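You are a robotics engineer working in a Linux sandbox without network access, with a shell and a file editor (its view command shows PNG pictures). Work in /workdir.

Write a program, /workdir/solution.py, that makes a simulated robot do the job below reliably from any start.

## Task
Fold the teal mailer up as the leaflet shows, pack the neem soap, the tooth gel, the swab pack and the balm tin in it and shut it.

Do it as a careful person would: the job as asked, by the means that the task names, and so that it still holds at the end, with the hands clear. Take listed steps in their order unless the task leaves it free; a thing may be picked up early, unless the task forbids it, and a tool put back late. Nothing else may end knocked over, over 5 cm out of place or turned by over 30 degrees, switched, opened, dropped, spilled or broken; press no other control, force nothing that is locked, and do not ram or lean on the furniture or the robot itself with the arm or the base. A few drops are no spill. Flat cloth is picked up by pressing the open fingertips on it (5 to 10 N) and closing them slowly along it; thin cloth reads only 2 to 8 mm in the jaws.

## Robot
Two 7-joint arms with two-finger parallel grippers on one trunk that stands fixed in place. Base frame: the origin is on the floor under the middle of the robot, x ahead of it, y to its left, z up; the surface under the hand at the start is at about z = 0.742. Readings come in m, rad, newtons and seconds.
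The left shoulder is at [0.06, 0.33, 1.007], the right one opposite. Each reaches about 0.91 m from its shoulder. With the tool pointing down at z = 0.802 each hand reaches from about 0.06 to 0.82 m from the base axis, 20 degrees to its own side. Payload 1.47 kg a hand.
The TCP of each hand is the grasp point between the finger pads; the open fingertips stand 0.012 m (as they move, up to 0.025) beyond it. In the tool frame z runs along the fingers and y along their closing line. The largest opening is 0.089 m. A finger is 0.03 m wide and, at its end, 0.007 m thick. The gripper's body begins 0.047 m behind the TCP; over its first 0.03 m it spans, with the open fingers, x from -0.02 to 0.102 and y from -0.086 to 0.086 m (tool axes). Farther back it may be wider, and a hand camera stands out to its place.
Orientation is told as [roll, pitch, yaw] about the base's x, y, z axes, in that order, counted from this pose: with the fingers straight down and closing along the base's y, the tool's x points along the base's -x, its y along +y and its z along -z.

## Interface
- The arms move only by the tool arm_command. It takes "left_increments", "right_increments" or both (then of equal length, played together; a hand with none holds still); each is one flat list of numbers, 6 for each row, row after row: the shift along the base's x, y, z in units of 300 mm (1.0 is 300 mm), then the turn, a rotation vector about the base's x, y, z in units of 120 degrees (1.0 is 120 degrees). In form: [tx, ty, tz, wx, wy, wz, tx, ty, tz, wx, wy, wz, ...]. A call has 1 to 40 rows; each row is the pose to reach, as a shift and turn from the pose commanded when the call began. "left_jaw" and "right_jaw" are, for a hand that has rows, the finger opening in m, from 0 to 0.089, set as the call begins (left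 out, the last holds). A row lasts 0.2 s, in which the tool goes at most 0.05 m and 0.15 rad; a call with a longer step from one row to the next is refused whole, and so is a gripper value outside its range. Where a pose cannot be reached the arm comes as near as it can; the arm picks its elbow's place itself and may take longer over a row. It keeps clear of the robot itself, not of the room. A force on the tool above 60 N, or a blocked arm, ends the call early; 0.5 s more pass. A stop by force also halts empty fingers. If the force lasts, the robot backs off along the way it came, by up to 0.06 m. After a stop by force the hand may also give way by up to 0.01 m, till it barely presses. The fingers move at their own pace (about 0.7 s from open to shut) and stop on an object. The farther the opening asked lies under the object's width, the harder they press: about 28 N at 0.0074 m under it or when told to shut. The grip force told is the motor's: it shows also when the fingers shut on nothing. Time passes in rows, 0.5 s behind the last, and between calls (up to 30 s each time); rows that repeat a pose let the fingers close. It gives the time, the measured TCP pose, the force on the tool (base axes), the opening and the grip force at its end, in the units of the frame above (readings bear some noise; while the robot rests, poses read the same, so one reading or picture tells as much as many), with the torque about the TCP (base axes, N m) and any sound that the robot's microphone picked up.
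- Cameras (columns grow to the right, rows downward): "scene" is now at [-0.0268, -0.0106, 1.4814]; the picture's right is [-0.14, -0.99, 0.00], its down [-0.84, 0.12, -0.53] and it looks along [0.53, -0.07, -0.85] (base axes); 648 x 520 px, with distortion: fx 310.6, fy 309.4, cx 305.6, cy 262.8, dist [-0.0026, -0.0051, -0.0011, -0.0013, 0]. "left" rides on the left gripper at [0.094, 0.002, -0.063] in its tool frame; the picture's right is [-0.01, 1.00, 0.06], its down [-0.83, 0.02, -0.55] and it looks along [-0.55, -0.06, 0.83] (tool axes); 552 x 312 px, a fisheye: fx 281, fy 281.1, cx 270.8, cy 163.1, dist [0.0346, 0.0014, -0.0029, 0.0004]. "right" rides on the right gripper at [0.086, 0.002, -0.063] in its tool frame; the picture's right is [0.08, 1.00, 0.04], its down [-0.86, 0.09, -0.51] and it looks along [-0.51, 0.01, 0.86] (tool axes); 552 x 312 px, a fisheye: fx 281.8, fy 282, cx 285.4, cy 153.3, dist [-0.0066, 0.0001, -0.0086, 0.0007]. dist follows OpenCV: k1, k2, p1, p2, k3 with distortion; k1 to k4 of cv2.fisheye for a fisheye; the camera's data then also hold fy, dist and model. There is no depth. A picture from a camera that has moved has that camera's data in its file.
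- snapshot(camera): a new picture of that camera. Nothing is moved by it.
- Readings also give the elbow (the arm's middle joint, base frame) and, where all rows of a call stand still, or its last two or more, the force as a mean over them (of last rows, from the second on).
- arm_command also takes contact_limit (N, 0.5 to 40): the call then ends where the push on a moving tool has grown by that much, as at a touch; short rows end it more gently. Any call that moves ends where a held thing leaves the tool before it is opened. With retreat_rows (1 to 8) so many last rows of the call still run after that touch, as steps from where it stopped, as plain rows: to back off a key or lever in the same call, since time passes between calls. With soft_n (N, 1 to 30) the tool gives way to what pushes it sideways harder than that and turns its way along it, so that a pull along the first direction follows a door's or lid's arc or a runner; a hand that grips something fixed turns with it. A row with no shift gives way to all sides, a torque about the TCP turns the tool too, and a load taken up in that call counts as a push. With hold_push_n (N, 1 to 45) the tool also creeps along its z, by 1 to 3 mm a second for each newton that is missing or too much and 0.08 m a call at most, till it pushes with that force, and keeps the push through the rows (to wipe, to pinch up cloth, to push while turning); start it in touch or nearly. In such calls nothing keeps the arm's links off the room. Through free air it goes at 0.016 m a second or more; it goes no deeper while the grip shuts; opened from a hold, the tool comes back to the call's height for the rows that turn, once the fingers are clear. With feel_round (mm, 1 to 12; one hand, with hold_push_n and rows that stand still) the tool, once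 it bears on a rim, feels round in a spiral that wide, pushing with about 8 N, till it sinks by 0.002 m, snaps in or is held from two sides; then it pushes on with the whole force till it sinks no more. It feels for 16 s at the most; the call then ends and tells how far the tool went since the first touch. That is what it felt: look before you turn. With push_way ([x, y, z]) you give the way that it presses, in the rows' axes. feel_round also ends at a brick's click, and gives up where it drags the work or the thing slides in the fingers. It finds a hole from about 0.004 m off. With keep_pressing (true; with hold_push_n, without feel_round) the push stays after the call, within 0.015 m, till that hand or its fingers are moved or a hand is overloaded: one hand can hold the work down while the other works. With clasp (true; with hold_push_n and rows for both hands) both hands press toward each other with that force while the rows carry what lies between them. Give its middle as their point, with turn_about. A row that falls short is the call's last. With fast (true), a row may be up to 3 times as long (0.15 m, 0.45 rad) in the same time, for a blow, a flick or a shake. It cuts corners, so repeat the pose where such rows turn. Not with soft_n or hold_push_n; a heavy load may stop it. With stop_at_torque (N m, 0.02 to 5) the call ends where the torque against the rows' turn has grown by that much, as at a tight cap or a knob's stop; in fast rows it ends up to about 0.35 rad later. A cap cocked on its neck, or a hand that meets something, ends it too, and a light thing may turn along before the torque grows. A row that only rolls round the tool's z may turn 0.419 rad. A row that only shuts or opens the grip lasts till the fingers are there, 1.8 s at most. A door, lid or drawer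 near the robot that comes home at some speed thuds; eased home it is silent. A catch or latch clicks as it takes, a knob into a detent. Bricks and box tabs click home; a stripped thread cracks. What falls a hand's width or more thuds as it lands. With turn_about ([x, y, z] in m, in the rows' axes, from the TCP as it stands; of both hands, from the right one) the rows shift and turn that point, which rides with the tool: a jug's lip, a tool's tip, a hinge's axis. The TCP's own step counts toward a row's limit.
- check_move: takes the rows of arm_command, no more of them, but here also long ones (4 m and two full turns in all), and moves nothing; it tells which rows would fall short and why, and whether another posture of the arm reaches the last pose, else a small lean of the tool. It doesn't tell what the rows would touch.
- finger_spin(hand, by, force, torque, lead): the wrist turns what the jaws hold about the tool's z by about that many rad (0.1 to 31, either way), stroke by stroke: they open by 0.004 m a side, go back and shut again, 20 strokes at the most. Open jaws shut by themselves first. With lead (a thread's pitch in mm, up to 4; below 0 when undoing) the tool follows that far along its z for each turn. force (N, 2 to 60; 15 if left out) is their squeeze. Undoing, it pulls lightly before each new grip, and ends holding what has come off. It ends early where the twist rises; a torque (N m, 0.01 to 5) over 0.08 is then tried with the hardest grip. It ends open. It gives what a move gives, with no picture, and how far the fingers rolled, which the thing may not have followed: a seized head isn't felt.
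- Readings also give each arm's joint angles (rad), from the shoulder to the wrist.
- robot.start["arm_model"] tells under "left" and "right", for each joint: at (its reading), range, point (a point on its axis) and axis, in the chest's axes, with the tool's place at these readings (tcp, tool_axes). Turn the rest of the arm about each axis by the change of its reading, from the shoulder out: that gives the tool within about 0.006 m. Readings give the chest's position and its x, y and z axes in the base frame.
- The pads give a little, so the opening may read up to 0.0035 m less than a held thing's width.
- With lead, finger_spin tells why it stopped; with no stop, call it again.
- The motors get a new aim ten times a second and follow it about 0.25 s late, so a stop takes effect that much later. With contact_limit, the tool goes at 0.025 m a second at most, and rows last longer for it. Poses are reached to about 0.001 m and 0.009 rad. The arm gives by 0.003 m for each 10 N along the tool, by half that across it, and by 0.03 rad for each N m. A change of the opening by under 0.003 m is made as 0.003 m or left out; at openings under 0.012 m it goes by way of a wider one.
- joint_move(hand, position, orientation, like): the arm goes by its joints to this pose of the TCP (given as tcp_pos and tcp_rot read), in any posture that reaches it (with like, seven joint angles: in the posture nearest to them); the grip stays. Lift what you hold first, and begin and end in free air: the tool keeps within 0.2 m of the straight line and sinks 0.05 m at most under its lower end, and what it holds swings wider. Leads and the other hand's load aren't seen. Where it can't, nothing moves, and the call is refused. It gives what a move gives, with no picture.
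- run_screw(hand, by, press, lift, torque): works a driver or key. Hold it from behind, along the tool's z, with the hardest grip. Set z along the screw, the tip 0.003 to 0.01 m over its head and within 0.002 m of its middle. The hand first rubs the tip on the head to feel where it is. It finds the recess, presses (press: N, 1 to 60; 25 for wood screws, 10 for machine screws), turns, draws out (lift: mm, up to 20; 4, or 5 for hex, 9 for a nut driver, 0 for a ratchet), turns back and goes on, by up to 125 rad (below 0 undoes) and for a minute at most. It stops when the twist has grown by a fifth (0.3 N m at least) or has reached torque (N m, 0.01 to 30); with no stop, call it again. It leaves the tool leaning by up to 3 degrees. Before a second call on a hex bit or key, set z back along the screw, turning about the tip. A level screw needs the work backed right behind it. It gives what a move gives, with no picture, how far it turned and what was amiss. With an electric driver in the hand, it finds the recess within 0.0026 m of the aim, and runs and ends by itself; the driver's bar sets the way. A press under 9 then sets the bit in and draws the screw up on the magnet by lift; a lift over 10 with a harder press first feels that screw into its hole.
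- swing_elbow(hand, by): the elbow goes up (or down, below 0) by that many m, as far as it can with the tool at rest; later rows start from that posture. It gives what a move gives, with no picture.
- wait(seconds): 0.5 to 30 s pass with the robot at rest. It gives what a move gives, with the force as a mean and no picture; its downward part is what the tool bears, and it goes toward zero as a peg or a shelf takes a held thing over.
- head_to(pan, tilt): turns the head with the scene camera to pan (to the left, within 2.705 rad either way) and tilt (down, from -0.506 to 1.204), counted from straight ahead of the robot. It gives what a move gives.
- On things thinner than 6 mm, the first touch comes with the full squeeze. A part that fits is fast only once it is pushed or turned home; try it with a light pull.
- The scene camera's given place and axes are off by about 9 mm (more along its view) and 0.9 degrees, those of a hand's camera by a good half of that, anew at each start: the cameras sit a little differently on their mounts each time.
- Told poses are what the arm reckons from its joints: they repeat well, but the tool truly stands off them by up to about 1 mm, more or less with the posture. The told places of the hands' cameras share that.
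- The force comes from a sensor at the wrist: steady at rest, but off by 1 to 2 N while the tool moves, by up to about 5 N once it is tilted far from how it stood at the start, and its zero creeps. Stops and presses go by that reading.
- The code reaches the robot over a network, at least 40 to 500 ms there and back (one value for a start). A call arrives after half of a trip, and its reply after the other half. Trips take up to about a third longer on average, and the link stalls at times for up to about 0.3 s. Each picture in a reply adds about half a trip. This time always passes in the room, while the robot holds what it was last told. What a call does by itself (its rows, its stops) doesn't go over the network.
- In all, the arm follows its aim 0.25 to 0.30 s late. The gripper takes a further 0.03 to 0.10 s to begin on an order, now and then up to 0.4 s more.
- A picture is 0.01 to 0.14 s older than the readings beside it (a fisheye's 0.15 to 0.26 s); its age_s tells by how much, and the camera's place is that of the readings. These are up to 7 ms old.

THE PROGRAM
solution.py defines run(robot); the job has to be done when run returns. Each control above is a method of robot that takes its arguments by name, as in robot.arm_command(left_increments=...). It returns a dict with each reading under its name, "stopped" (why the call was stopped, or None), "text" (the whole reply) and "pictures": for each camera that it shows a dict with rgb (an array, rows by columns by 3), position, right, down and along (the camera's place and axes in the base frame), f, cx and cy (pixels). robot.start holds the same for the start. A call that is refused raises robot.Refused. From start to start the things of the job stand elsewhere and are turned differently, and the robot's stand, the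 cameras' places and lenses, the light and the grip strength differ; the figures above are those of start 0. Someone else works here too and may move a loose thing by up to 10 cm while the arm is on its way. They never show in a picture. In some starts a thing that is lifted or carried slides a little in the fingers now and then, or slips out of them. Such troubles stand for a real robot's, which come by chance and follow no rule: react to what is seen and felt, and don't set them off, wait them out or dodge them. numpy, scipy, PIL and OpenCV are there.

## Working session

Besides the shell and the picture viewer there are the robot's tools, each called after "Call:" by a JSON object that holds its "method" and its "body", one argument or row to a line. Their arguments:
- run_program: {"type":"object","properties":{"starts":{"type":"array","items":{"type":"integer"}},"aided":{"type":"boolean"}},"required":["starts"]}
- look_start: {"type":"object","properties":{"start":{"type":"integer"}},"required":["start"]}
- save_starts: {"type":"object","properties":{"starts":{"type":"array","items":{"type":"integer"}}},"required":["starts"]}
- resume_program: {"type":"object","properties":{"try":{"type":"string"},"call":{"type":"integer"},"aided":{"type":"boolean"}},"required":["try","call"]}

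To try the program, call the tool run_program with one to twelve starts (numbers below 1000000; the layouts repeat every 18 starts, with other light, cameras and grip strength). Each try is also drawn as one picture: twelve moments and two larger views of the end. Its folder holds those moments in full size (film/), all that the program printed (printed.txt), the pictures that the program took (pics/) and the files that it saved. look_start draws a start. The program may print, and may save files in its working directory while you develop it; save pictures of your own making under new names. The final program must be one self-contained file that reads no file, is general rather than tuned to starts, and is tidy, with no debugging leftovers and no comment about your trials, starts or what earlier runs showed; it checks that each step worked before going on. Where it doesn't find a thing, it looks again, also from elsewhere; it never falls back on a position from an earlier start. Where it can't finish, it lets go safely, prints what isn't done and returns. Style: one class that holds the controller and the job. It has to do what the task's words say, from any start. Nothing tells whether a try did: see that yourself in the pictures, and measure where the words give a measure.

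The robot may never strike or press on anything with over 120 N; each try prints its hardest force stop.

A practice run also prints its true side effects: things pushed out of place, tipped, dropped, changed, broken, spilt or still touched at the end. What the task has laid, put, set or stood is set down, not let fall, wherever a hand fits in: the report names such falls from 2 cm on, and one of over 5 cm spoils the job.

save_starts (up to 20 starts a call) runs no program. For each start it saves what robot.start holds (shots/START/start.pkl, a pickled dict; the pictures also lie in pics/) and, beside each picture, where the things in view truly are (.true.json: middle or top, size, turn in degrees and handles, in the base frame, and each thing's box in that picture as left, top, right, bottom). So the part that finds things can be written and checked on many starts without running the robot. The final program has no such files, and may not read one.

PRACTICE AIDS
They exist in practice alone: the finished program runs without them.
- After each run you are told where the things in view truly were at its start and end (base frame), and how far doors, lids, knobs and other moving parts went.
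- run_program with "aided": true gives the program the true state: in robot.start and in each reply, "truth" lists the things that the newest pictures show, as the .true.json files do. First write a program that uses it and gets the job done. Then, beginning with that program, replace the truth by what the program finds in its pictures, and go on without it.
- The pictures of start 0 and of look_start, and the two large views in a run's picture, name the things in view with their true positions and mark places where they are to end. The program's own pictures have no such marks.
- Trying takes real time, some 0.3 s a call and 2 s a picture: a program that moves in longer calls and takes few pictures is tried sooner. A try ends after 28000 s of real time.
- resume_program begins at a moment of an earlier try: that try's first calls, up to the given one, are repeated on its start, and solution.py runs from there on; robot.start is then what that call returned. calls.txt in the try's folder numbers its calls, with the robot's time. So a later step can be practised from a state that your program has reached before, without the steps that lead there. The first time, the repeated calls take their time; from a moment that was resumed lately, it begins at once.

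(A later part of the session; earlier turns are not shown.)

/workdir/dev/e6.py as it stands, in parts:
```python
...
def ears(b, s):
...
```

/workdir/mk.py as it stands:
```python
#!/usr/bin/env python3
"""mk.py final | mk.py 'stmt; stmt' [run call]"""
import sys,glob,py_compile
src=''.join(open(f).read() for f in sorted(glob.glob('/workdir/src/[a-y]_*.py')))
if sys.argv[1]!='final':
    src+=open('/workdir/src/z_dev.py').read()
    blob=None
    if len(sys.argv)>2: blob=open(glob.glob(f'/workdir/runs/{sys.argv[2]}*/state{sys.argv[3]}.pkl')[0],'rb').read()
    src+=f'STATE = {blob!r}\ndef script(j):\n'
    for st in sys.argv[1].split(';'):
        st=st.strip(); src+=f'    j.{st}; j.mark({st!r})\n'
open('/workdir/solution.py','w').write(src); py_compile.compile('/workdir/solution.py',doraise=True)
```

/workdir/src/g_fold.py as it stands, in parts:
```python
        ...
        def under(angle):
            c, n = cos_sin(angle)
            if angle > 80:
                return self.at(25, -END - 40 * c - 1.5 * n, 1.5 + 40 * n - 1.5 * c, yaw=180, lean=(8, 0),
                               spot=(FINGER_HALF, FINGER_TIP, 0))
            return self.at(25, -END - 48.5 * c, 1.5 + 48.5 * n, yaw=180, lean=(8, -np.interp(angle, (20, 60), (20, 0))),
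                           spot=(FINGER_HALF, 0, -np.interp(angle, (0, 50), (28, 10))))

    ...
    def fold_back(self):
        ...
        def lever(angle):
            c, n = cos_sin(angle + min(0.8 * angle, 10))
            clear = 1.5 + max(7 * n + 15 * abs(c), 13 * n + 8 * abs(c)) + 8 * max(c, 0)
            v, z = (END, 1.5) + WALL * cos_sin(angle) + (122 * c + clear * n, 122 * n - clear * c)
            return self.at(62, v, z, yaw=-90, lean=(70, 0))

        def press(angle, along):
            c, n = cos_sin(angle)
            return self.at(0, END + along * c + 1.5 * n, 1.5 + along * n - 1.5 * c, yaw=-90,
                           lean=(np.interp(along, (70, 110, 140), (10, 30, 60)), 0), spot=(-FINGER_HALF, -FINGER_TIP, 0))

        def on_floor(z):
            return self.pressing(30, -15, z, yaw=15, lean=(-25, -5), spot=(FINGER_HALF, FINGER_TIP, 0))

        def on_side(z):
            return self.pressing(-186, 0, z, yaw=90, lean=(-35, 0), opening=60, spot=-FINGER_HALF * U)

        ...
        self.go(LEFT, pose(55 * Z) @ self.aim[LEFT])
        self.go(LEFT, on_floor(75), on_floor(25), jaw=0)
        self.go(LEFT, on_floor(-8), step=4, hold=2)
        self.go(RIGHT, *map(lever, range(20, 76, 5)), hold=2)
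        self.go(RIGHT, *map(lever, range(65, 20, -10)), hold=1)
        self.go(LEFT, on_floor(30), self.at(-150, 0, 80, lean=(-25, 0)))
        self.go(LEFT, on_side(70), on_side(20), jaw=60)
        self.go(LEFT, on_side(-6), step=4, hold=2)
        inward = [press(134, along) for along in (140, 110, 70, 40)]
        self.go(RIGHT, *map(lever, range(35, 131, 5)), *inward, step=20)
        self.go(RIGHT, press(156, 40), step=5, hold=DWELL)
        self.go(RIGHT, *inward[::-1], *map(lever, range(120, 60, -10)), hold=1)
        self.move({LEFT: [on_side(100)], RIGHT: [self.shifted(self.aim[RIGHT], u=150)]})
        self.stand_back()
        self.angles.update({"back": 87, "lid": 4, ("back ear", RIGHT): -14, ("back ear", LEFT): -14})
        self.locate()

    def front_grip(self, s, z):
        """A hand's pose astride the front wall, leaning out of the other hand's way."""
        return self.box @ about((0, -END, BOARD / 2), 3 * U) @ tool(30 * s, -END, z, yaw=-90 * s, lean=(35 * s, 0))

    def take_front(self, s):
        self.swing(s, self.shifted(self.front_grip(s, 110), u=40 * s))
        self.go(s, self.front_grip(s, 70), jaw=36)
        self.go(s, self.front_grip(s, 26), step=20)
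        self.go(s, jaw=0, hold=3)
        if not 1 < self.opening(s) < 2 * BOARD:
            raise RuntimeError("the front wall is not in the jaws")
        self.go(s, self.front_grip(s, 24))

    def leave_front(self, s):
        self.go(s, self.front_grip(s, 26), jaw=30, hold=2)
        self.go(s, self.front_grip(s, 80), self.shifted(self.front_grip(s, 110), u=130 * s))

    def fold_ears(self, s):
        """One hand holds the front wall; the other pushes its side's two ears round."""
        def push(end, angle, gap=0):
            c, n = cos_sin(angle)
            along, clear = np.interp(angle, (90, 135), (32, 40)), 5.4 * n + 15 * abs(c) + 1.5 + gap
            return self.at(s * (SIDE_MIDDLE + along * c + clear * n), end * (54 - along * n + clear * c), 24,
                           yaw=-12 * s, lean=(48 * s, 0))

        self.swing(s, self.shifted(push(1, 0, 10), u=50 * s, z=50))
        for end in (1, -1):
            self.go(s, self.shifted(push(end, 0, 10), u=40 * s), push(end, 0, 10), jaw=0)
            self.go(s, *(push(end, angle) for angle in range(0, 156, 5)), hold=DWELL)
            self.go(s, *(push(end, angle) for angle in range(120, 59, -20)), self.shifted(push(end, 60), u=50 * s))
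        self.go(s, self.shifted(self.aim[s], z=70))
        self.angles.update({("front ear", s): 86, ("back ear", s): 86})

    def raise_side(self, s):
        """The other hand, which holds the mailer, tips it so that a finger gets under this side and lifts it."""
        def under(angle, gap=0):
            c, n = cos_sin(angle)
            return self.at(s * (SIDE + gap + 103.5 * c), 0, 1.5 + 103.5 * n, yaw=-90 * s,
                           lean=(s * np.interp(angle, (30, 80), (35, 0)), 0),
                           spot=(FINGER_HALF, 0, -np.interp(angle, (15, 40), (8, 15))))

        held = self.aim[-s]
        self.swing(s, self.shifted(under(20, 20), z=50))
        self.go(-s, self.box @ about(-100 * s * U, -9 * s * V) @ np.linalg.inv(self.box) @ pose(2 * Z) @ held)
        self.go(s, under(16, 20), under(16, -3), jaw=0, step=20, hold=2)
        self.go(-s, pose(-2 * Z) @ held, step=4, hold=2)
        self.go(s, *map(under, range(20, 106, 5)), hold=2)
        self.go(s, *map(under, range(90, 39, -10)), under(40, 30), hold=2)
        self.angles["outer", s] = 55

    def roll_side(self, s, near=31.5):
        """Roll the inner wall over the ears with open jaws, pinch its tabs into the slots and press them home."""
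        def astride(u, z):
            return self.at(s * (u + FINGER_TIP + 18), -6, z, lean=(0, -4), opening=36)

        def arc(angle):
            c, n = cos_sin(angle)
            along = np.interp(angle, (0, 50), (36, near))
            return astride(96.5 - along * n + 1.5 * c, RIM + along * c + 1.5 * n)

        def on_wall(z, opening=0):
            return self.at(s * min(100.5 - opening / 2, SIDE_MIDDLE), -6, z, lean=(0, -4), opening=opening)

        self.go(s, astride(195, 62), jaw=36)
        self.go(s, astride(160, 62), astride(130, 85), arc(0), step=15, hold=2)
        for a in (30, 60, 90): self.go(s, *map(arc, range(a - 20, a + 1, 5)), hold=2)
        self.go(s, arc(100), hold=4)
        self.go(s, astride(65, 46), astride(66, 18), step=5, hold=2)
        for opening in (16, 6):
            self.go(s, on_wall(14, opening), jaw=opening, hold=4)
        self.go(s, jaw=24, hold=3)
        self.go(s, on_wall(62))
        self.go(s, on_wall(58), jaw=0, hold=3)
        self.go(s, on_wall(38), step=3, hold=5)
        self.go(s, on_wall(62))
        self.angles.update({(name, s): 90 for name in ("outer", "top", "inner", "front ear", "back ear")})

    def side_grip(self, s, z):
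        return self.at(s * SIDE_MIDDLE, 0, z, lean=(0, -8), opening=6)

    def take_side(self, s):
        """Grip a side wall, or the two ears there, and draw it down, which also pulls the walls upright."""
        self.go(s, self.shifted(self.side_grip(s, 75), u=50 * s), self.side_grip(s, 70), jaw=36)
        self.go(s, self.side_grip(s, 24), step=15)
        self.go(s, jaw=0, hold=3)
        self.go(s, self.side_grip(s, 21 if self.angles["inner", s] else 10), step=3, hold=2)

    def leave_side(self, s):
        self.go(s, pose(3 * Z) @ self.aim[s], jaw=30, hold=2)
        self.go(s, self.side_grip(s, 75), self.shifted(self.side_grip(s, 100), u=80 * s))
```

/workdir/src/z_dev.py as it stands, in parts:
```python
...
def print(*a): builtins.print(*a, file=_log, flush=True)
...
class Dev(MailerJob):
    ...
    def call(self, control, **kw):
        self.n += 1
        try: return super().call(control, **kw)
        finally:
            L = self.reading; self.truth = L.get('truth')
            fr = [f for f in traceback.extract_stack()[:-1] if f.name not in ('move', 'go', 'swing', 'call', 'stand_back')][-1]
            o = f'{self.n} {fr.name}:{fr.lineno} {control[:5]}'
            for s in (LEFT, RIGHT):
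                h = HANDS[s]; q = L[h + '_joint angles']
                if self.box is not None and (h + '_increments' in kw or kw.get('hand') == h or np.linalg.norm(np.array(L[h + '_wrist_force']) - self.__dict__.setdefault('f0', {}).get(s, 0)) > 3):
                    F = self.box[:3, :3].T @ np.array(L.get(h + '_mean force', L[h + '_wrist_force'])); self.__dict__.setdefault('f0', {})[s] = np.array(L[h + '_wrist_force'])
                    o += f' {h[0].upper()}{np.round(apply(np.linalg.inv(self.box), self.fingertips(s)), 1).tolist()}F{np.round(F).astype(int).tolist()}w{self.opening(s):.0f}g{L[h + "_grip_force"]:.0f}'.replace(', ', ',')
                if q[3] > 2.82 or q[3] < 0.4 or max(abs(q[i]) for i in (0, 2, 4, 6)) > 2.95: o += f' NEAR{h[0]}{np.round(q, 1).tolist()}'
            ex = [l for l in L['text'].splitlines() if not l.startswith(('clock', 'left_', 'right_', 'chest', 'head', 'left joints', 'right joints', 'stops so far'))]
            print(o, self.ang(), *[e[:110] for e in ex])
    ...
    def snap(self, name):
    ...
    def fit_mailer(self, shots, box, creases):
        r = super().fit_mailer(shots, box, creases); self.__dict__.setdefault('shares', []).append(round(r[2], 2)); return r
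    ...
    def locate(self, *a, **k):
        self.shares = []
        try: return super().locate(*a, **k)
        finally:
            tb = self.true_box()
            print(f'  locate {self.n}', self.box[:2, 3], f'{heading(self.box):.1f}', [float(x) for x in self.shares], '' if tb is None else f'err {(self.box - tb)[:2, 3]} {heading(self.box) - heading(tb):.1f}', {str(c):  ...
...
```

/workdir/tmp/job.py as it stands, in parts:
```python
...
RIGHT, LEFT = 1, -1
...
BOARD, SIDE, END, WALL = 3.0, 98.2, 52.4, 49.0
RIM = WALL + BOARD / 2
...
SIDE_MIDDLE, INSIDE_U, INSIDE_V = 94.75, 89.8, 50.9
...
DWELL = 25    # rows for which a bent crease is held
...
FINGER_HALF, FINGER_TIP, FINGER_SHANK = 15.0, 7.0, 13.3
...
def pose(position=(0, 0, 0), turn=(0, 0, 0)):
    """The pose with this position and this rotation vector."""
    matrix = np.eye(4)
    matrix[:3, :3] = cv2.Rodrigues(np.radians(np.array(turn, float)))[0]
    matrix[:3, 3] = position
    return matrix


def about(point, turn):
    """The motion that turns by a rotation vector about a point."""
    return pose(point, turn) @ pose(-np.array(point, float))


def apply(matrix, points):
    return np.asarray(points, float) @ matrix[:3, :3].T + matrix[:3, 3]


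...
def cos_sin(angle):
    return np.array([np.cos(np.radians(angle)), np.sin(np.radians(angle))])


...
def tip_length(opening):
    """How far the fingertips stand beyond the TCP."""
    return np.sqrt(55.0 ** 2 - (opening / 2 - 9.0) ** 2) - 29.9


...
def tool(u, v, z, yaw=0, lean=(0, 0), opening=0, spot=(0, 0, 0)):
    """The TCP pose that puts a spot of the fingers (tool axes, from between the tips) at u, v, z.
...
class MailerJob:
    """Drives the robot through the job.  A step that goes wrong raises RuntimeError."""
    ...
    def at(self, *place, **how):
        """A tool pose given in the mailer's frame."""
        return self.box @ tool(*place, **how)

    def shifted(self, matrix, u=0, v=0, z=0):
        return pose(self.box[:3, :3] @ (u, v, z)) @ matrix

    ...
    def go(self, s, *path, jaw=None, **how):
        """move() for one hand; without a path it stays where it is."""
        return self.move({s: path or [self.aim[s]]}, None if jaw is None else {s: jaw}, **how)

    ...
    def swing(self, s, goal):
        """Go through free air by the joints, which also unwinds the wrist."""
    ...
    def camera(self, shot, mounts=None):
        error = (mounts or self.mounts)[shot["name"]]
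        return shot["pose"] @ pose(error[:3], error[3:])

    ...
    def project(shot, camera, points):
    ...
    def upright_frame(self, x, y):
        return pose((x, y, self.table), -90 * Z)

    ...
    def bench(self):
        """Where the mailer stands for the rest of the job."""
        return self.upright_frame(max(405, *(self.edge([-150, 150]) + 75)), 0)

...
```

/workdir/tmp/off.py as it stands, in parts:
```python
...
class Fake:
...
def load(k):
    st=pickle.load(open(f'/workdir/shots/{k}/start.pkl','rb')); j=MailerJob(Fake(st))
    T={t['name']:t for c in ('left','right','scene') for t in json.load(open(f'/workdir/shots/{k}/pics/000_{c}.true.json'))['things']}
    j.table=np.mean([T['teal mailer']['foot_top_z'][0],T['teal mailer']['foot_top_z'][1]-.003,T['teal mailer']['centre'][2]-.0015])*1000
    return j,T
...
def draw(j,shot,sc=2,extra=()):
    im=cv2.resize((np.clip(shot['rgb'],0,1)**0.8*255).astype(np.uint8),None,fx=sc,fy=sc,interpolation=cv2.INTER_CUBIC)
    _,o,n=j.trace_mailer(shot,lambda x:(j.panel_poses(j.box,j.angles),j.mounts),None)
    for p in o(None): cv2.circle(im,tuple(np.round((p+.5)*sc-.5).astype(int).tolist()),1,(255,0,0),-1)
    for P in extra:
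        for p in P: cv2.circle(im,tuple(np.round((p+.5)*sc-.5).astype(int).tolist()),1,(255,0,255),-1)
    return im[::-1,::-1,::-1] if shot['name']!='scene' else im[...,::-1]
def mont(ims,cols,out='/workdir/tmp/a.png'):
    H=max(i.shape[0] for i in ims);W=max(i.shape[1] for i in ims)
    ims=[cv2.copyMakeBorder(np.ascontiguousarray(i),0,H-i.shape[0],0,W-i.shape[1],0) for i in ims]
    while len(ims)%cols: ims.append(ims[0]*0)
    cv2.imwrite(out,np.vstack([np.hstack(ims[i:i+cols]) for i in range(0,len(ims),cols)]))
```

```bash
cd /workdir; cat tmp/off.py; cat > tmp/v1.py <<'E'
import sys,pickle; sys.path.insert(0,'tmp')
from off import *
import off
def snapshot(path):
    d=pickle.load(open(path,'rb')); j=J.__new__(J); j.__dict__.update(d['state'])
    class R:
        def snapshot(_,camera): return {'pictures':{camera:d['pic']}}
    j.robot=R(); return j,j.snap(d['name']),d['truth']
E
```

```text
import glob,pickle,json,os,time,sys
import numpy as np, cv2
np.set_printoptions(precision=2,suppress=True,linewidth=200)
src=''.join(open(f).read() for f in sorted(glob.glob('/workdir/src/[a-y]_*.py')))
open('/workdir/tmp/job.py','w').write(src)
sys.path.insert(0,'/workdir/tmp')
from job import *
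class Fake:
    def __init__(s,st): s.start=st; s.pics=st.get('pictures')
    def snapshot(s,camera): return {'pictures':s.pics}
def load(k):
    st=pickle.load(open(f'/workdir/shots/{k}/start.pkl','rb')); j=MailerJob(Fake(st))
    T={t['name']:t for c in ('left','right','scene') for t in json.load(open(f'/workdir/shots/{k}/pics/000_{c}.true.json'))['things']}
    j.table=np.mean([T['teal mailer']['foot_top_z'][0],T['teal mailer']['foot_top_z'][1]-.003,T['teal mailer']['centre'][2]-.0015])*1000
    return j,T
STARTS=sorted(map(int,os.listdir('/workdir/shots')))
def draw(j,shot,sc=2,extra=()):
    im=cv2.resize((np.clip(shot['rgb'],0,1)**0.8*255).astype(np.uint8),None,fx=sc,fy=sc,interpolation=cv2.INTER_CUBIC)
    _,o,n=j.trace_mailer(shot,lambda x:(j.panel_poses(j.box,j.angles),j.mounts),None)
    for p in o(None): cv2.circle(im,tuple(np.round((p+.5)*sc-.5).astype(int).tolist()),1,(255,0,0),-1)
    for P in extra:
        for p in P: cv2.circle(im,tuple(np.round((p+.5)*sc-.5).astype(int).tolist()),1,(255,0,255),-1)
    return im[::-1,::-1,::-1] if shot['name']!='scene' else im[...,::-1]
def mont(ims,cols,out='/workdir/tmp/a.png'):
    H=max(i.shape[0] for i in ims);W=max(i.shape[1] for i in ims)
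    ims=[cv2.copyMakeBorder(np.ascontiguousarray(i),0,H-i.shape[0],0,W-i.shape[1],0) for i in ims]
    while len(ims)%cols: ims.append(ims[0]*0)
    cv2.imwrite(out,np.vstack([np.hstack(ims[i:i+cols]) for i in range(0,len(ims),cols)]))
```

```bash
cd /workdir; cat >> tmp/off.py <<'E'
def snapshot(path):
    d=pickle.load(open(glob.glob('/workdir/runs/'+path)[0],'rb')); j=MailerJob.__new__(MailerJob); j.__dict__.update(d['state'])
    j.robot=Fake({'pictures':{d['name']:d['pic']}}); return j,j.snap(d['name']),d['truth']
def crop(j,shot,im,sc,r=90):
    c=(j.project(shot,j.camera(shot),apply(j.box,(0,0,70)))*sc).astype(int)
    return im[max(c[1]-r*sc*3//4,0):c[1]+r*sc*3//4,max(c[0]-r*sc,0):c[0]+r*sc]
E
cat > tmp/v1.py <<'E'
import sys; sys.path.insert(0,'tmp')
from off import *
ims=[]
for p,cr in (('042*/s147_scene.pkl',('back','front')),('041*/s151_scene.pkl',('back','front','lid'))):
    j,sh,T=snapshot(p)
    j.box,j.angles,share=j.fit_mailer([sh],j.box,cr); print(share,{c:j.angles[c] for c in cr})
    ims.append(crop(j,sh,draw(j,sh,4),4))
mont(ims,2)
E
python tmp/v1.py
```

```text
0.9033333333333333 {'back': np.float64(79.23489128277625), 'front': np.float64(81.5808383156047)}
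0.8211920529801324 {'back': np.float64(81.48734204257012), 'front': np.float64(78.76791253848099), 'lid': np.float64(13.277516350582092)}
```

View /workdir/tmp/a.png

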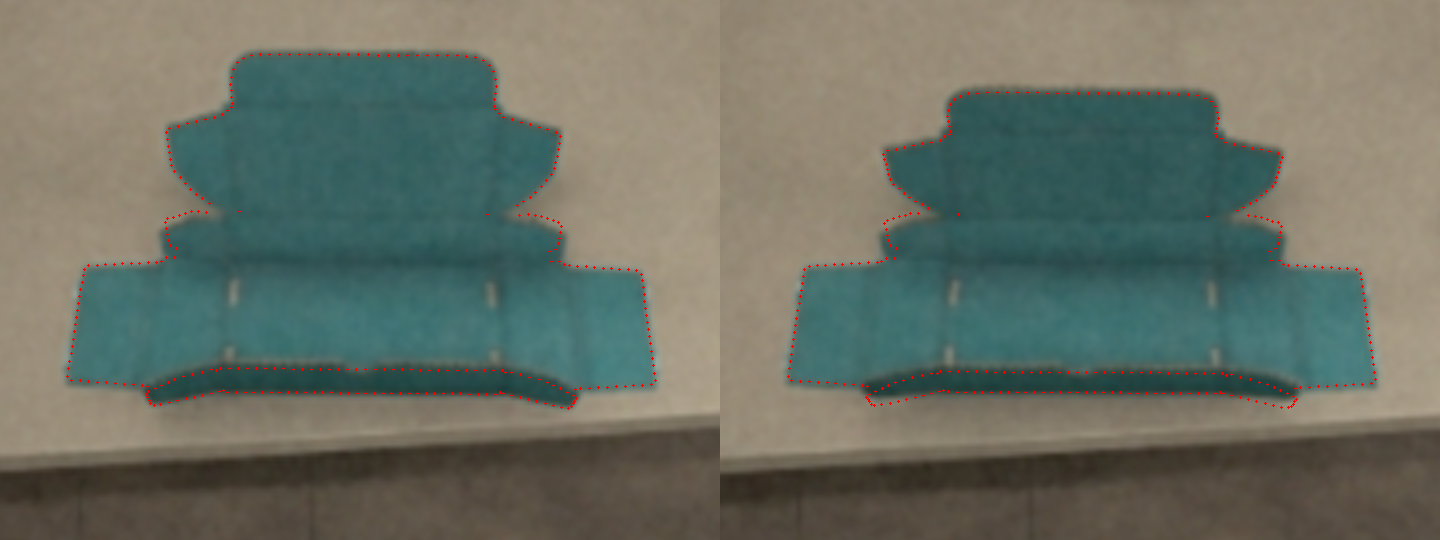

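```bash
cd /workdir
python - <<'E'
p='src/g_fold.py'; s=open(p).read()
s=s.replace("def roll_side(self, s, near=31.5):","def roll_side(self, s):")
s=s.replace("along = np.interp(angle, (0, 50), (36, near))","along = np.interp(angle, (0, 90), (42, 31.5))")
s=s.replace("        for a in (30, 60, 90): self.go(s, *map(arc, range(a - 20, a + 1, 5)), hold=2)\n        self.go(s, arc(100), hold=4)\n","        self.go(s, *map(arc, range(10, 91, 10)), hold=2)\n")
a=s.index("        inward = [press("); b=s.index("    def front_grip")
s=s[:a]+'''        self.angles.update(back=32, lid=1, flap=2)
        self.locate(creases=["back"])
        bend, start = 163, 35
        for _ in range(4):
            inward = [press(134, along) for along in (140, 110, 70, 40)]
            self.go(RIGHT, *map(lever, range(start, 131, 5)), *inward, step=20)
            self.go(RIGHT, press(bend, 40), step=5, hold=DWELL)
            self.go(RIGHT, *inward[::-1], *map(lever, range(120, 60, -10)), self.shifted(lever(60), u=120), hold=1)
            self.angles["back"] = 86
            self.locate(creases=["back"])
            if self.angles["back"] > 87:
                break
            bend, start = bend + (90 - self.angles["back"]) / 0.55, 60
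        self.go(LEFT, on_side(100))

'''+s[b:]
s=s.replace("yaw=15, lean=(-25, -5)","yaw=25, lean=(-25, -5)")
a=s.index("        def push(end, angle, gap=0):"); b=s.index("    def raise_side")
s=s[:a]+'''        def push(end, angle, gap=0):
            c, n = cos_sin(angle)
            along, clear = np.interp(angle, (90, 135), (32, 40)), 5.4 * abs(n) + 15 * abs(c) + 1.5 + gap
            return self.at(s * (SIDE_MIDDLE + along * c + clear * n), end * (54 - along * n + clear * c), 13,
                           yaw=-12 * s, lean=(48 * s, 0))

        def behind_wing(u, gap):
            return self.at(u * s, END + 17 + gap, 105, yaw=-12 * s, lean=(48 * s, 0))

        self.swing(s, self.shifted(push(-1, -30, 15), u=50 * s, z=70))
        for end in (-1, 1):
            self.go(s, self.shifted(push(end, -30, 15), u=65 * s), push(end, -30, 10), jaw=0)
            self.go(s, *(push(end, angle) for angle in range(-30, 151, 15)), push(end, 157 + 2 * end), hold=DWELL)
            self.go(s, *(push(end, angle) for angle in range(120, 59, -20)), self.shifted(push(end, 60), u=50 * s))
        self.go(s, behind_wing(170, 25), behind_wing(105, 25))
        self.go(s, behind_wing(105, -10), step=10, hold=3)
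        self.go(s, behind_wing(105, 25), behind_wing(190, 25))
        self.angles.update({("front ear", s): 90, ("back ear", s): 90})

'''+s[b:]
a=s.index("    def side_grip(self, s, z):")
s=s[:a]+'''    def side_grip(self, s, z):
        return self.at(s * SIDE_MIDDLE, -6, z, lean=(0, -4), opening=9)

    def take_side(self, s):
        self.go(s, self.side_grip(s, 65), jaw=30, hold=2)
        self.go(s, self.side_grip(s, 20), step=15)
        self.go(s, jaw=0, hold=3)
        self.go(s, self.side_grip(s, 18))

    def leave_side(self, s):
        self.go(s, self.side_grip(s, 20), jaw=30, hold=2)
        self.go(s, self.side_grip(s, 75), self.shifted(self.side_grip(s, 100), u=80 * s))
'''
open(p,'w').write(s)
E
sed -i "s/if q\[3\] > 2.82 or/if (h + '_increments' in kw or kw.get('hand') == h) and (q[3] > 2.82 or/; s/for i in (0, 2, 4, 6)) > 2.95: o += f' NEAR{h\[0\]}{np.round(q, 1).tolist()}'/for i in (0, 2, 4, 6)) > 2.95): o += f' NEAR{h[0]}' + '|'.join(f'{a:.1f}' for a in q)/" src/z_dev.py
./mk.py 'fold_back(); take_front(-1); fold_ears(1); leave_front(-1); take_front(1); fold_ears(-1); raise_side(-1); roll_side(-1); take_side(-1); leave_front(1); raise_side(1); roll_side(1); leave_side(-1); stand_back(); locate()' 042_start5 122
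```

```text
(no output)
```

Call:
{"method": "resume_program", "body": {
  "try": "042_start5",
  "call": 122,
  "aided": true
}}

```text
start 5: the program ran to its end; ended at 428 s after 49 calls; force stops 0; side effects: parcel flap is still touched; parcel right inner is still touched; parcel hangs over the edge; picture: runs/045_start5/film.png
truly, at the start (base frame, m): teal mailer middle [0.532, 0.162, 0.747], turned 99.0 degrees; neem soap middle [0.429, 0.418, 0.755], turned -14.0 degrees; teal mailer inside top [0.528, 0.161, 0.748], turned 99.0 degrees; tooth gel middle [0.574, -0.222, 0.754], turned 90.0 degrees; swab pack middle [0.556, 0.424, 0.755], turned 175.0 degrees; balm tin middle [0.459, -0.089, 0.754], turned 12.0 degrees; teal mailer left back ear middle [0.476, 0.034, 0.747], turned to 0.0 degrees (shut 90.0, open 0.0); teal mailer left lid wing middle [0.397, 0.034, 0.747], turned to 0.0 degrees (shut 90.0, open 0.0); teal mailer left inner wall middle [0.561, -0.014, 0.747], turned to 0.0 degrees (shut 90.0, open 0.0); teal mailer left wall top middle [0.556, 0.013, 0.747], turned to 0.0 degrees (shut 90.0, open 0.0); teal mailer left outer wall middle [0.552, 0.041, 0.747], turned to -0.0 degrees (shut 90.0, open 0.0); teal mailer right lid wing middle [0.364, 0.24, 0.747], turned to 0.0 degrees (shut 90.0, open 0.0); teal mailer right back ear middle [0.438, 0.266, 0.747], turned to 0.0 degrees (shut 90.0, open 0.0); teal mailer back wall middle [0.456, 0.15, 0.747], turned to -0.0 degrees (shut 90.0, open 0.0); teal mailer lid middle [0.382, 0.137, 0.747], turned to -0.0 degrees (shut 90.0, open 0.0); teal mailer left front ear middle [0.626, 0.058, 0.747], turned to -0.0 degrees (shut 90.0, open 0.0)
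truly, at the end (base frame, m): teal mailer middle [0.326, 0.036, 0.747], turned -158.0 degrees; neem soap middle [0.429, 0.418, 0.755], turned -14.0 degrees; teal mailer inside top [0.327, 0.032, 0.749], turned -158.0 degrees; swab pack middle [0.567, 0.439, 0.755], turned 175.0 degrees; balm tin middle [0.421, -0.417, 0.754], turned 12.0 degrees; teal mailer back wall middle [0.344, -0.012, 0.772], turned to 92.6 degrees (shut 90.0, open 0.0); teal mailer lid middle [0.34, -0.006, 0.847], turned to 2.3 degrees (shut 90.0, open 0.0); teal mailer right back ear middle [0.248, -0.026, 0.767], turned to 90.9 degrees (shut 90.0, open 0.0); teal mailer left back ear middle [0.455, 0.021, 0.774], turned to -27.4 degrees (shut 90.0, open 0.0); teal mailer right lid wing middle [0.243, -0.044, 0.846], turned to 1.4 degrees (shut 90.0, open 0.0); teal mailer left front ear middle [0.412, 0.135, 0.772], turned to -12.3 degrees (shut 90.0, open 0.0); teal mailer left lid wing middle [0.437, 0.033, 0.851], turned to 0.2 degrees (shut 90.0, open 0.0); teal mailer tuck flap middle [0.336, -0.001, 0.919], turned to -0.7 degrees (shut 90.0, open 0.0); teal mailer front wall middle [0.305, 0.087, 0.77], turned to 85.3 degrees (shut 90.0, open 0.0); teal mailer right front ear middle [0.225, 0.031, 0.769], turned to 89.4 degrees (shut 90.0, open 0.0); teal mailer right outer wall middle [0.211, -0.009, 0.744], turned to -0.1 degrees (shut 90.0, open 0.0)
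truly, parts that move: teal mailer left back ear turns from 90 (shut) to 0 (open) degrees: 0 at the start, -57.8 to 1.4 on the way, -27.4 at the end; teal mailer left lid wing turns from 90 (shut) to 0 (open) degrees: 0 at the start, 0 to 0.2 on the way, 0.2 at the end; teal mailer left inner wall turns from 90 (shut) to 0 (open) degrees: 0 at the start, 0 to 1.3 on the way, 0.2 at the end; teal mailer left wall top turns from 90 (shut) to 0 (open) degrees: 0 at the start, -0.2 to 3.9 on the way, -0.2 at the end; teal mailer left outer wall turns from 90 (shut) to 0 (open) degrees: -0 at the start, -0.1 to 8.1 on the way, 0.2 at the end; teal mailer right lid wing turns from 90 (shut) to 0 (open) degrees: 0 at the start, 0 to 4.4 on the way, 1.4 at the end; teal mailer right back ear turns from 90 (shut) to 0 (open) degrees: 0 at the start, -57.8 to 156 on the way, 90.9 at the end; teal mailer back wall turns from 90 (shut) to 0 (open) degrees: -0 at the start, -0 to 156 on the way, 92.6 at the end
```

```bash
cd /workdir; ./lg 045 | grep -v "^##" | tail -n +18 | sed -E 's/ M\[[-0-9,]*\]y-?0t0//' | grep -E "=|NEAR|locate|FAIL|click|stop"; tail -1 runs/045*/log.txt
```

```text
  locate 140 [409.8  -0] -0.2 [0.86, 0.86] err [ 1.8 -1] -0.2 {'back': 32} 
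141 fold_back:849 R[-14,33,35]F[0,1,3]w0g18 BW=128
142 fold_back:850 R[-15,26,23]F[1,3,11]w0g18 BW=145 Lbe=-21
143 fold_back:851 R[182,136,152]w0g17 BW=84 Lbe=-7 Rbe=-7
  locate 144 [409.8   0] -0.3 [0.84, 0.84] err [ 1.8 -0] -0.3 {'back': 84} 
145 fold_back:849 R[-14,33,34]F[1,1,2]w0g17 BW=130 TUCK=0
146 fold_back:850 R[-15,24,18]F[2,3,16]w0g17 BW=156 LID=-2 Lbe=-58 Rbe=-58
147 fold_back:851 R[182,136,152]w0g17 BW=92 Lbe=-27 Rbe=-27 Rwg=0
  locate 148 [410.2   0] 0.0 [0.79, 0.81] err [ 1.2 -0] 0.0 {'back': 91} 
149 fold_back:857 L[-173,-0,92]w59g0 LID=2 stopped in row 3 (left hand): the held thing left the tool; the commanded pose is now the measured one
155 take_front:870 L[-30,-53,25]F[-1,-1,4]w3g19 FW=87
156 fold_ears:887 R[156,-97,83]F[1,0,0]w0g17 NEARr0.0|-0.3|0.0|2.9|1.2|0.9|2.5 
158 fold_ears:890 R[66,-21,13]F[1,0,0]w0g17 Rfe=154
159 fold_ears:891 R[173,-33,13]F[0,0,-1]w0g17 Rfe=90
161 fold_ears:890 R[63,23,13]F[1,-1,0]w0g18 BW=86 Rbe=156
162 fold_ears:891 R[172,32,13]F[1,0,0]w0g18 Rbe=91
164 fold_ears:893 R[105,60,105]F[1,1,0]w0g18 M[-1,1,2]y-0t1 BW=93 LID=4 Rwg=4
165 fold_ears:894 R[190,94,104]F[1,0,-1]w0g17 LID=1 Rwg=1
167 leave_front:874 L[-160,-58,109]w30g0 NEARl0.3|-0.4|-0.1|2.8|0.9|0.7|-2.0 
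168 take_front:864 R[70,-58,109]F[1,0,0]w0g18 M[0,-64,2]y-53t0 FW=85
FAILED the front wall is not in the jaws ['  File "solution.py", line 1032, in run', '         ~~~~~~^^^', "    j.take_front(1); j.mark('take_front(1)')", '  File "solution.py", line 869, in take_front']
## end call 171 t=428 {'FW': 85, 'Rfe': 90, 'Lfe': -12, 'Low': 1, 'Lwt': 1, 'Rwg': 1, 'BW': 93, 'LID': 1, 'TUCK': 0, 'Lbe': -27, 'Rbe': 91}
```

```bash
cd /workdir; python - <<'E'
p='src/b_motion.py'; s=open(p).read()
s+='''
    def beside(self, s, matrix):
        """The pose, turned like the given one, from which a hand comes in to the half-folded mailer."""
        return pose(apply(self.box, (230 * s, 0, 120)) - apply(matrix, tip_length(0) * Z)) @ matrix

    def come_in(self, s, *path, **how):
        self.swing(s, self.beside(s, path[0]))
        self.go(s, *path, **how)

    def withdraw(self, s, *path):
        self.go(s, *path, self.beside(s, (self.aim[s], *path)[-1]))
'''
open(p,'w').write(s)
p='src/g_fold.py'; s=open(p).read()
def rep(a,b):
    global s
    assert a in s,a; s=s.replace(a,b)
rep("bend, start = 163, 35","bend, start = 168, 35")
rep("""> 87:
                break
            bend, start = bend + (90 - self.angles["back"]) / 0.55, 60
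        self.go(LEFT, on_side(100))""","""> 86.5:
                break
            bend, start = bend + (89 - self.angles["back"]) / 0.7, 60
        self.withdraw(LEFT, on_side(40))
        self.withdraw(RIGHT)""")
rep("""        self.swing(s, self.shifted(self.front_grip(s, 110), u=40 * s))
        self.go(s, self.front_grip(s, 70), jaw=36)
""","""        self.come_in(s, self.front_grip(s, 70), jaw=36)
""")
rep("        self.go(s, self.front_grip(s, 80), self.shifted(self.front_grip(s, 110), u=130 * s))\n","""        self.withdraw(s, self.front_grip(s, 80))

    def carry_back(self, s):
        lifted = self.front_grip(s, 29)
        self.box = self.upright_frame(max(self.bench()[0, 3], min(self.edge(0) + 190, 470)), 0)
        self.go(s, lifted, self.front_grip(s, 29), self.front_grip(s, 24), step=20)
""")
rep("        self.swing(s, self.shifted(push(-1, -30, 15), u=50 * s, z=70))\n","        self.swing(s, self.beside(s, push(1, 0)))\n")
rep("self.go(s, behind_wing(105, 25), behind_wing(190, 25))","self.withdraw(s, behind_wing(105, 25), behind_wing(190, 25))")
rep("        self.swing(s, self.shifted(under(20, 20), z=50))\n","        self.swing(s, self.beside(s, under(20)))\n")
rep("self.go(s, self.side_grip(s, 75), self.shifted(self.side_grip(s, 100), u=80 * s))","self.withdraw(s, self.side_grip(s, 75))")
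open(p,'w').write(s)
E
cat > lf <<'E'
#!/bin/bash
./lg $1 ${2:-1} | grep -v "^##" | sed -E 's/ M\[-?[0-2],-?[0-2],[23]\]y-?[01]t0//' | grep -E "=|NEAR|locate|FAIL|click|stop|M\[|good|Error|^runs"; tail -1 $(ls -d runs/${1:-*}* | sort | tail -1)/log.txt
E
chmod +x lf
./mk.py 'fold_back(); take_front(-1); carry_back(-1); fold_ears(1); leave_front(-1); take_front(1); fold_ears(-1); raise_side(-1); roll_side(-1); take_side(-1); leave_front(1); raise_side(1); roll_side(1); leave_side(-1); withdraw(1); locate()' 042_start5 122
```

```text
(no output)
```

Call:
{"method": "resume_program", "body": {
  "try": "042_start5",
  "call": 122,
  "aided": true
}}

```text
start 5: the program ran to its end; ended at 581 s after 106 calls; force stops 0; side effects: none; picture: runs/046_start5/film.png
truly, at the start (base frame, m): teal mailer middle [0.532, 0.162, 0.747], turned 99.0 degrees; neem soap middle [0.429, 0.418, 0.755], turned -14.0 degrees; teal mailer inside top [0.528, 0.161, 0.748], turned 99.0 degrees; tooth gel middle [0.574, -0.222, 0.754], turned 90.0 degrees; swab pack middle [0.556, 0.424, 0.755], turned 175.0 degrees; balm tin middle [0.459, -0.089, 0.754], turned 12.0 degrees; teal mailer left back ear middle [0.476, 0.034, 0.747], turned to 0.0 degrees (shut 90.0, open 0.0); teal mailer left lid wing middle [0.397, 0.034, 0.747], turned to 0.0 degrees (shut 90.0, open 0.0); teal mailer left inner wall middle [0.561, -0.014, 0.747], turned to 0.0 degrees (shut 90.0, open 0.0); teal mailer left wall top middle [0.556, 0.013, 0.747], turned to 0.0 degrees (shut 90.0, open 0.0); teal mailer left outer wall middle [0.552, 0.041, 0.747], turned to -0.0 degrees (shut 90.0, open 0.0); teal mailer right lid wing middle [0.364, 0.24, 0.747], turned to 0.0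 degrees (shut 90.0, open 0.0); teal mailer right back ear middle [0.438, 0.266, 0.747], turned to 0.0 degrees (shut 90.0, open 0.0); teal mailer back wall middle [0.456, 0.15, 0.747], turned to -0.0 degrees (shut 90.0, open 0.0); teal mailer lid middle [0.382, 0.137, 0.747], turned to -0.0 degrees (shut 90.0, open 0.0); teal mailer left front ear middle [0.626, 0.058, 0.747], turned to -0.0 degrees (shut 90.0, open 0.0)
truly, at the end (base frame, m): teal mailer middle [0.478, -0.001, 0.747], turned -88.0 degrees; neem soap middle [0.429, 0.418, 0.755], turned -14.0 degrees; teal mailer inside top [0.482, -0.001, 0.748], turned -88.0 degrees; tooth gel middle [0.499, -0.33, 0.754], turned 90.0 degrees; swab pack middle [0.567, 0.439, 0.755], turned 175.0 degrees; balm tin middle [0.421, -0.417, 0.754], turned 12.0 degrees; teal mailer left inner wall middle [0.474, 0.131, 0.792], turned to 35.5 degrees (shut 90.0, open 0.0); teal mailer left lid wing middle [0.523, 0.105, 0.848], turned to 10.3 degrees (shut 90.0, open 0.0); teal mailer right wall top middle [0.482, -0.129, 0.788], turned to 53.3 degrees (shut 90.0, open 0.0); teal mailer right lid wing middle [0.532, -0.104, 0.848], turned to 1.3 degrees (shut 90.0, open 0.0); teal mailer left wall top middle [0.474, 0.144, 0.768], turned to 64.5 degrees (shut 90.0, open 0.0); teal mailer right inner wall middle [0.481, -0.108, 0.803], turned to 45.9 degrees (shut 90.0, open 0.0); teal mailer right outer wall middle [0.481, -0.115, 0.766], turned to 50.3 degrees (shut 90.0, open 0.0); teal mailer left outer wall middle [0.475, 0.121, 0.756], turned to 21.4 degrees (shut 90.0, open 0.0); teal mailer right front ear middle [0.449, -0.097, 0.772], turned to 88.7 degrees (shut 90.0, open 0.0); teal mailer left front ear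 middle [0.444, 0.093, 0.772], turned to 90.9 degrees (shut 90.0, open 0.0)
truly, parts that move: teal mailer left back ear turns from 90 (shut) to 0 (open) degrees: 0 at the start, -57.7 to 158.6 on the way, 93.5 at the end; teal mailer left lid wing turns from 90 (shut) to 0 (open) degrees: 0 at the start, 0 to 10.3 on the way, 10.3 at the end; teal mailer left inner wall turns from 90 (shut) to 0 (open) degrees: 0 at the start, 0 to 117.5 on the way, 35.5 at the end; teal mailer left wall top turns from 90 (shut) to 0 (open) degrees: 0 at the start, -0.2 to 131.4 on the way, 64.5 at the end; teal mailer left outer wall turns from 90 (shut) to 0 (open) degrees: -0 at the start, -0.1 to 90.6 on the way, 21.4 at the end; teal mailer right lid wing turns from 90 (shut) to 0 (open) degrees: 0 at the start, 0 to 3.9 on the way, 1.3 at the end; teal mailer right back ear turns from 90 (shut) to 0 (open) degrees: 0 at the start, -57.7 to 156 on the way, 90.8 at the end; teal mailer back wall turns from 90 (shut) to 0 (open) degrees: -0 at the start, -0 to 155.9 on the way, 90.3 at the end
```

```bash
cd /workdir; ./lf 046 18
```

```text
runs/046_start5
  locate 140 [409.7  -0. ] -0.5 [0.86, 0.86] err [ 1.7 -1. ] 0.5 {'back': 32} 
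141 fold_back:860 R[-14,34,34]F[1,1,3]w0g17 BW=128
142 fold_back:861 R[-15,25,22]F[3,3,14]w0g17 BW=148 Lbe=-28 Rbe=-28
143 fold_back:862 R[182,136,152]w0g17 BW=86 Lbe=-11 Rbe=-11
  locate 144 [409.9   0] -0.5 [0.83, 0.84] err [ 1.9 -0] 0.5 {'back': 86} 
145 fold_back:860 R[-15,32,34]F[0,0,2]w0g18 BW=132 TUCK=-1
146 fold_back:861 R[-15,24,18]F[2,2,14]w0g18 BW=156 LID=-2 Lbe=-58 Rbe=-58
147 fold_back:862 R[182,136,151]w0g18 BW=92 Lbe=-28 Rbe=-28
  locate 148 [411.9   0] 0.2 [0.86, 0.86] err [ 0.9 -0] 0.2 {'back': 92} 
149 withdraw:258 L[-183,0,61]F[1,0,0]w60g0 LID=2 stopped in row 3 (left hand): the held thing left the tool; the commanded pose is now the measured one
156 take_front:881 L[-29,-53,25]F[0,-1,3]w3g19 FW=87
157 carry_back:890 L[-30,-52,24]F[0,0,2]w3g19 BW=91
160 fold_ears:906 R[66,-21,13]F[1,0,0]w0g17 Rfe=153
161 fold_ears:907 R[172,-34,13]F[1,0,-1]w0g17 Rfe=89
163 fold_ears:906 R[63,23,13]F[1,-1,0]w0g17 BW=86 Rbe=156
164 fold_ears:907 R[172,32,13]w0g17 Rbe=91
166 fold_ears:909 R[105,59,105]F[1,1,0]w0g18 BW=93 LID=3 Rwg=4
167 withdraw:258 R[229,-0,119]w0g17 LID=1
169 withdraw:258 L[-230,0,120]w30g0 Rwg=1
177 fold_ears:906 L[-66,-21,12]w0g18 Lfe=156
178 fold_ears:907 L[-172,-33,12]w0g18 Lfe=91
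180 fold_ears:906 L[-63,23,13]F[0,-1,0]w0g18 BW=87 Lbe=159
181 fold_ears:907 L[-172,32,12]w0g18 Lbe=92
183 fold_ears:909 L[-105,60,105]F[0,1,1]w0g18 M[-1,1,2]y0t1 BW=93 LID=4 Lwg=4
184 withdraw:258 L[-230,-0,120]w0g17 LID=1
186 raise_side:923 R[34,-53,36]F[0,-1,-1]w3g19 M[1,0,17]y0t9 Row=8
187 raise_side:924 L[-201,-0,14]F[1,0,0]w0g18 M[1,0,17]y0t9 
188 raise_side:925 R[30,-52,25]F[4,-3,8]w3g19 Liw=6 Low=12 Lwt=7 Row=1
189 raise_side:926 L[-86,0,86]F[-1,-1,1]w0g16 M[3,3,2]y-1t0 Lfe=93 Liw=13 Low=91 Lwg=10 Lwt=25
190 raise_side:927 L[-213,0,47]w0g18 M[2,3,2]y-1t0 BW=78 Lfe=91 Liw=1 Low=46 Lwt=9
191 roll_side:943 L[-219,-6,62]F[1,0,0]w36g0 M[2,3,2]y-1t0 
192 roll_side:944 L[-123,-6,92]w36g0 M[2,3,2]y-1t0 Liw=3 Low=87 Lwt=12
193 roll_side:945 L[-88,-5,53]F[2,1,3]w36g0 M[2,3,2]y-1t0 Lbe=89 Liw=31 Lwt=65
194 roll_side:946 L[-90,-5,18]F[2,0,2]w36g0 M[2,3,2]y-1t0 Liw=82 Lwt=70
195 roll_side:948 L[-93,-6,13]F[-1,0,3]w15g0 R[30,-51,25]F[3,-1,7]w3g19 M[1,3,2]y-1t0 Liw=109 Low=90 Lwt=62
196 roll_side:948 L[-95,-6,13]F[-2,-2,2]w10g8 M[1,3,2]y-1t0 Liw=118
197 roll_side:949 L[-94,-5,13]F[1,-1,1]w24g0 M[1,3,2]y-1t0 Liw=108 Lwt=59
198 roll_side:950 L[-94,-6,61]w24g0 Liw=68 Low=64 Lwt=39
199 roll_side:951 L[-94,-5,58]F[1,0,1]w0g18 Liw=74 Low=51 Lwt=42
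200 roll_side:952 L[-87,-5,52]F[4,-9,27]w0g16 Lbe=106 Liw=78 Low=59
201 roll_side:953 L[-94,-7,61]w0g17 Lbe=90 Liw=71 Low=50
202 take_side:960 L[-94,-6,64]F[1,0,0]w30g0 Liw=63 Lwt=37
203 take_side:961 L[-102,-5,25]F[-7,2,6]w32g6 Lbe=102 Lfe=102 Liw=19 Low=11 Lwt=131
204 take_side:962 L[-95,-7,20]F[-1,-2,3]w3g19 Lbe=91 Lfe=91 Liw=70 Low=2 Lwt=99
206 leave_front:884 L[-94,-6,20]F[-1,-3,6]w3g19 R[29,-54,25]F[1,0,-1]w30g0 M[1,4,2]y0t0 
207 withdraw:258 R[230,-0,119]F[1,0,-1]w30g0 M[1,5,2]y0t0 BW=90
208 raise_side:922 R[230,-0,119]F[1,0,-1]w30g0 M[1,5,2]y0t0 
209 raise_side:923 L[-97,-6,21]F[1,0,1]w3g18 M[-1,6,16]y1t8 Liw=80 Low=8 Lwt=88
210 raise_side:924 R[201,-0,14]F[1,0,-1]w0g18 M[-1,5,16]y1t8 
211 raise_side:925 L[-94,-6,20]F[-1,-3,9]w3g19 M[1,6,3]y1t1 Lbe=92 Liw=78 Lwt=90 Riw=5 Row=12 Rwt=6
212 raise_side:926 R[86,-0,86]F[3,0,0]w0g18 M[1,7,2]y1t0 Riw=13 Row=90 Rwt=28
213 raise_side:927 R[214,-0,48]F[1,0,-1]w0g18 M[1,8,2]y1t0 Riw=1 Rwt=11
214 roll_side:943 R[220,-5,61]F[1,-1,0]w36g0 M[1,8,2]y1t0 
215 roll_side:944 R[122,-6,92]F[1,-1,0]w36g0 M[1,8,2]y2t0 Riw=3 Row=87 Rwt=14
216 roll_side:945 R[89,-6,52]F[0,1,2]w36g0 M[1,8,2]y2t0 Riw=11 Rwt=86
217 roll_side:946 R[90,-6,18]F[-1,1,2]w36g0 M[1,8,2]y2t0 Riw=50 Row=88 Rwt=98
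218 roll_side:948 R[90,-6,15]F[-2,-1,3]w22g12 M[1,8,2]y1t0 Riw=67 Rwt=93
219 roll_side:948 R[91,-6,15]F[-3,-2,4]w19g16 M[1,8,2]y1t0 Riw=81 Rwt=84
220 roll_side:949 R[91,-6,15]F[0,-1,0]w25g1 M[1,8,2]y2t0 Riw=84 Rwt=77
221 roll_side:950 L[-93,-5,20]F[1,-2,7]w3g19 R[95,-6,61]F[1,0,0]w25g0 M[1,8,2]y2t0 Riw=50 Row=61 Rwt=57
222 roll_side:951 R[94,-6,57]w0g18 M[1,8,2]y2t0 Riw=53 Row=50 Rwt=62
223 roll_side:952 R[92,-6,51]F[5,-11,28]w0g16 M[1,8,2]y2t0 Rbe=96 Rfe=102 Riw=65 Row=52 Rwt=58
224 roll_side:953 R[94,-6,61]w0g18 M[1,8,2]y2t0 Rfe=89 Riw=52 Row=51
225 leave_side:966 L[-94,-5,19]F[0,0,1]w30g0 M[1,8,2]y2t0 Lfe=93 Liw=71 Lwt=96
226 withdraw:258 L[-230,-0,119]F[1,0,0]w30g0 M[1,8,2]y2t0 FW=85 Liw=36 Rbe=91
227 withdraw:258 R[229,-0,120]w0g18 M[1,8,2]y2t0 Lfe=91 Low=21 Lwt=64 Riw=46 Rwt=53
  locate 228 [481.9  -4] 3.4 [0.45, 0.45] err [ 3.9 -3] 1.4 {} M[-4,-4,2]y-1t0 
## end call 228 t=581 {'FW': 85, 'Rfe': 89, 'Lfe': 91, 'Low': 21, 'Lwt': 64, 'Rwg': 1, 'BW': 90, 'LID': 1, 'TUCK': -1, 'Lbe': 92, 'Rbe': 91, 'Lwg': 10, 'Row': 51, 'Liw': 36, 'Riw': 46, 'Rwt': 53}
```

```bash
cd /workdir; python - <<'E'
p='src/g_fold.py'; s=open(p).read()
def rep(a,b):
    global s
    assert a in s,a; s=s.replace(a,b)
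a=s.index("    def raise_side"); b=s.index("    def side_grip")
s=s[:a]+'''    def raise_side(self, s):
        """The other hand, which holds the mailer, tips it so that a finger gets under this side and lifts it."""
        def under(angle, gap=0):
            c, n = cos_sin(angle)
            return self.at(s * (SIDE + gap + 104 * c), -8, 1.5 + 104 * n, yaw=-s * np.interp(angle, (30, 80), (5, 0)),
                           lean=(s * np.interp(angle, (30, 80), (35, 0)), -6), spot=(0, s * FINGER_SHANK, -18))

        held = self.aim[-s]
        self.swing(s, self.beside(s, under(20)))
        self.go(-s, self.box @ about(-100 * s * U, -10 * s * V) @ np.linalg.inv(self.box) @ pose(2 * Z) @ held)
        self.go(s, under(18, 22), under(18, -2), jaw=0, step=20, hold=2)
        self.go(-s, pose(-2 * Z) @ held, step=4, hold=2)
        self.go(s, *map(under, range(20, 81, 5)), hold=1)

    def astride(self, s, u, z, opening=36):
        """Jaws across a side wall, with the inner finger's pad at u."""
        return self.at(s * (u + opening / 2), -8, z, lean=(0, -6), opening=opening)

    def roll_side(self, s):
        """Roll the inner wall over the ears with one finger while the other backs the outer wall."""
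        def arc(angle):
            c, n = cos_sin(angle)
            along = np.interp(angle, (0, 90), (42, 31.5))
            return self.astride(s, 96.5 + FINGER_TIP - along * n + 1.5 * c, RIM + along * c + 1.5 * n)

        self.go(s, arc(0), jaw=36, hold=3)
        self.go(s, *map(arc, range(10, 91, 10)), hold=2)
        self.go(s, self.astride(s, 72, 46), self.astride(s, 73, 18), step=5, hold=2)

    def latch(self, s, z=8, out=2, up=4):
        self.go(s, self.astride(s, 82, 12, 18), jaw=18, hold=3)
        self.go(s, self.astride(s, INSIDE_U + out, z, 10), jaw=0, hold=4)
        self.go(s, self.astride(s, INSIDE_U + out, z + up, 10), hold=4)
        self.go(s, self.astride(s, INSIDE_U, z - 2, 10), hold=10)

    def press_top(self, s):
        self.go(s, self.astride(s, INSIDE_U, 12, 10), jaw=24, hold=3)
        self.go(s, self.astride(s, INSIDE_U, 64, 10))
        self.go(s, self.astride(s, INSIDE_U, 60, 10), jaw=0, hold=3)
        self.go(s, self.astride(s, INSIDE_U, 38, 10), step=3, hold=5)
        self.go(s, self.astride(s, INSIDE_U, 64, 10))
        self.angles.update({(name, s): 90 for name in ("outer", "top", "inner", "front ear", "back ear")})

'''+s[b:]
rep("self.at(s * SIDE_MIDDLE, -6, z, lean=(0, -4), opening=9)","self.astride(s, INSIDE_U, z, 10)")
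rep("bend, start = 168, 35","bend, start = 170, 35")
rep("""bend + (89 - self.angles["back"]) / 0.7, 60""","""bend + (87 - self.angles["back"]) / 0.7, 60""")
open(p,'w').write(s)
E
python - <<'E'
import sys; sys.path.insert(0,'/workdir/tmp')
from off import *
print(tool(0,0,0)[:3,:3])
E
./mk.py 'raise_side(-1); roll_side(-1); latch(-1); press_top(-1); take_side(-1); leave_front(1); raise_side(1); roll_side(1); latch(1); press_top(1); leave_side(-1); withdraw(1); locate()' 046 184
```

```text
[[-0. -1.  0.]
 [-1.  0.  0.]
 [-0.  0. -1.]]
```

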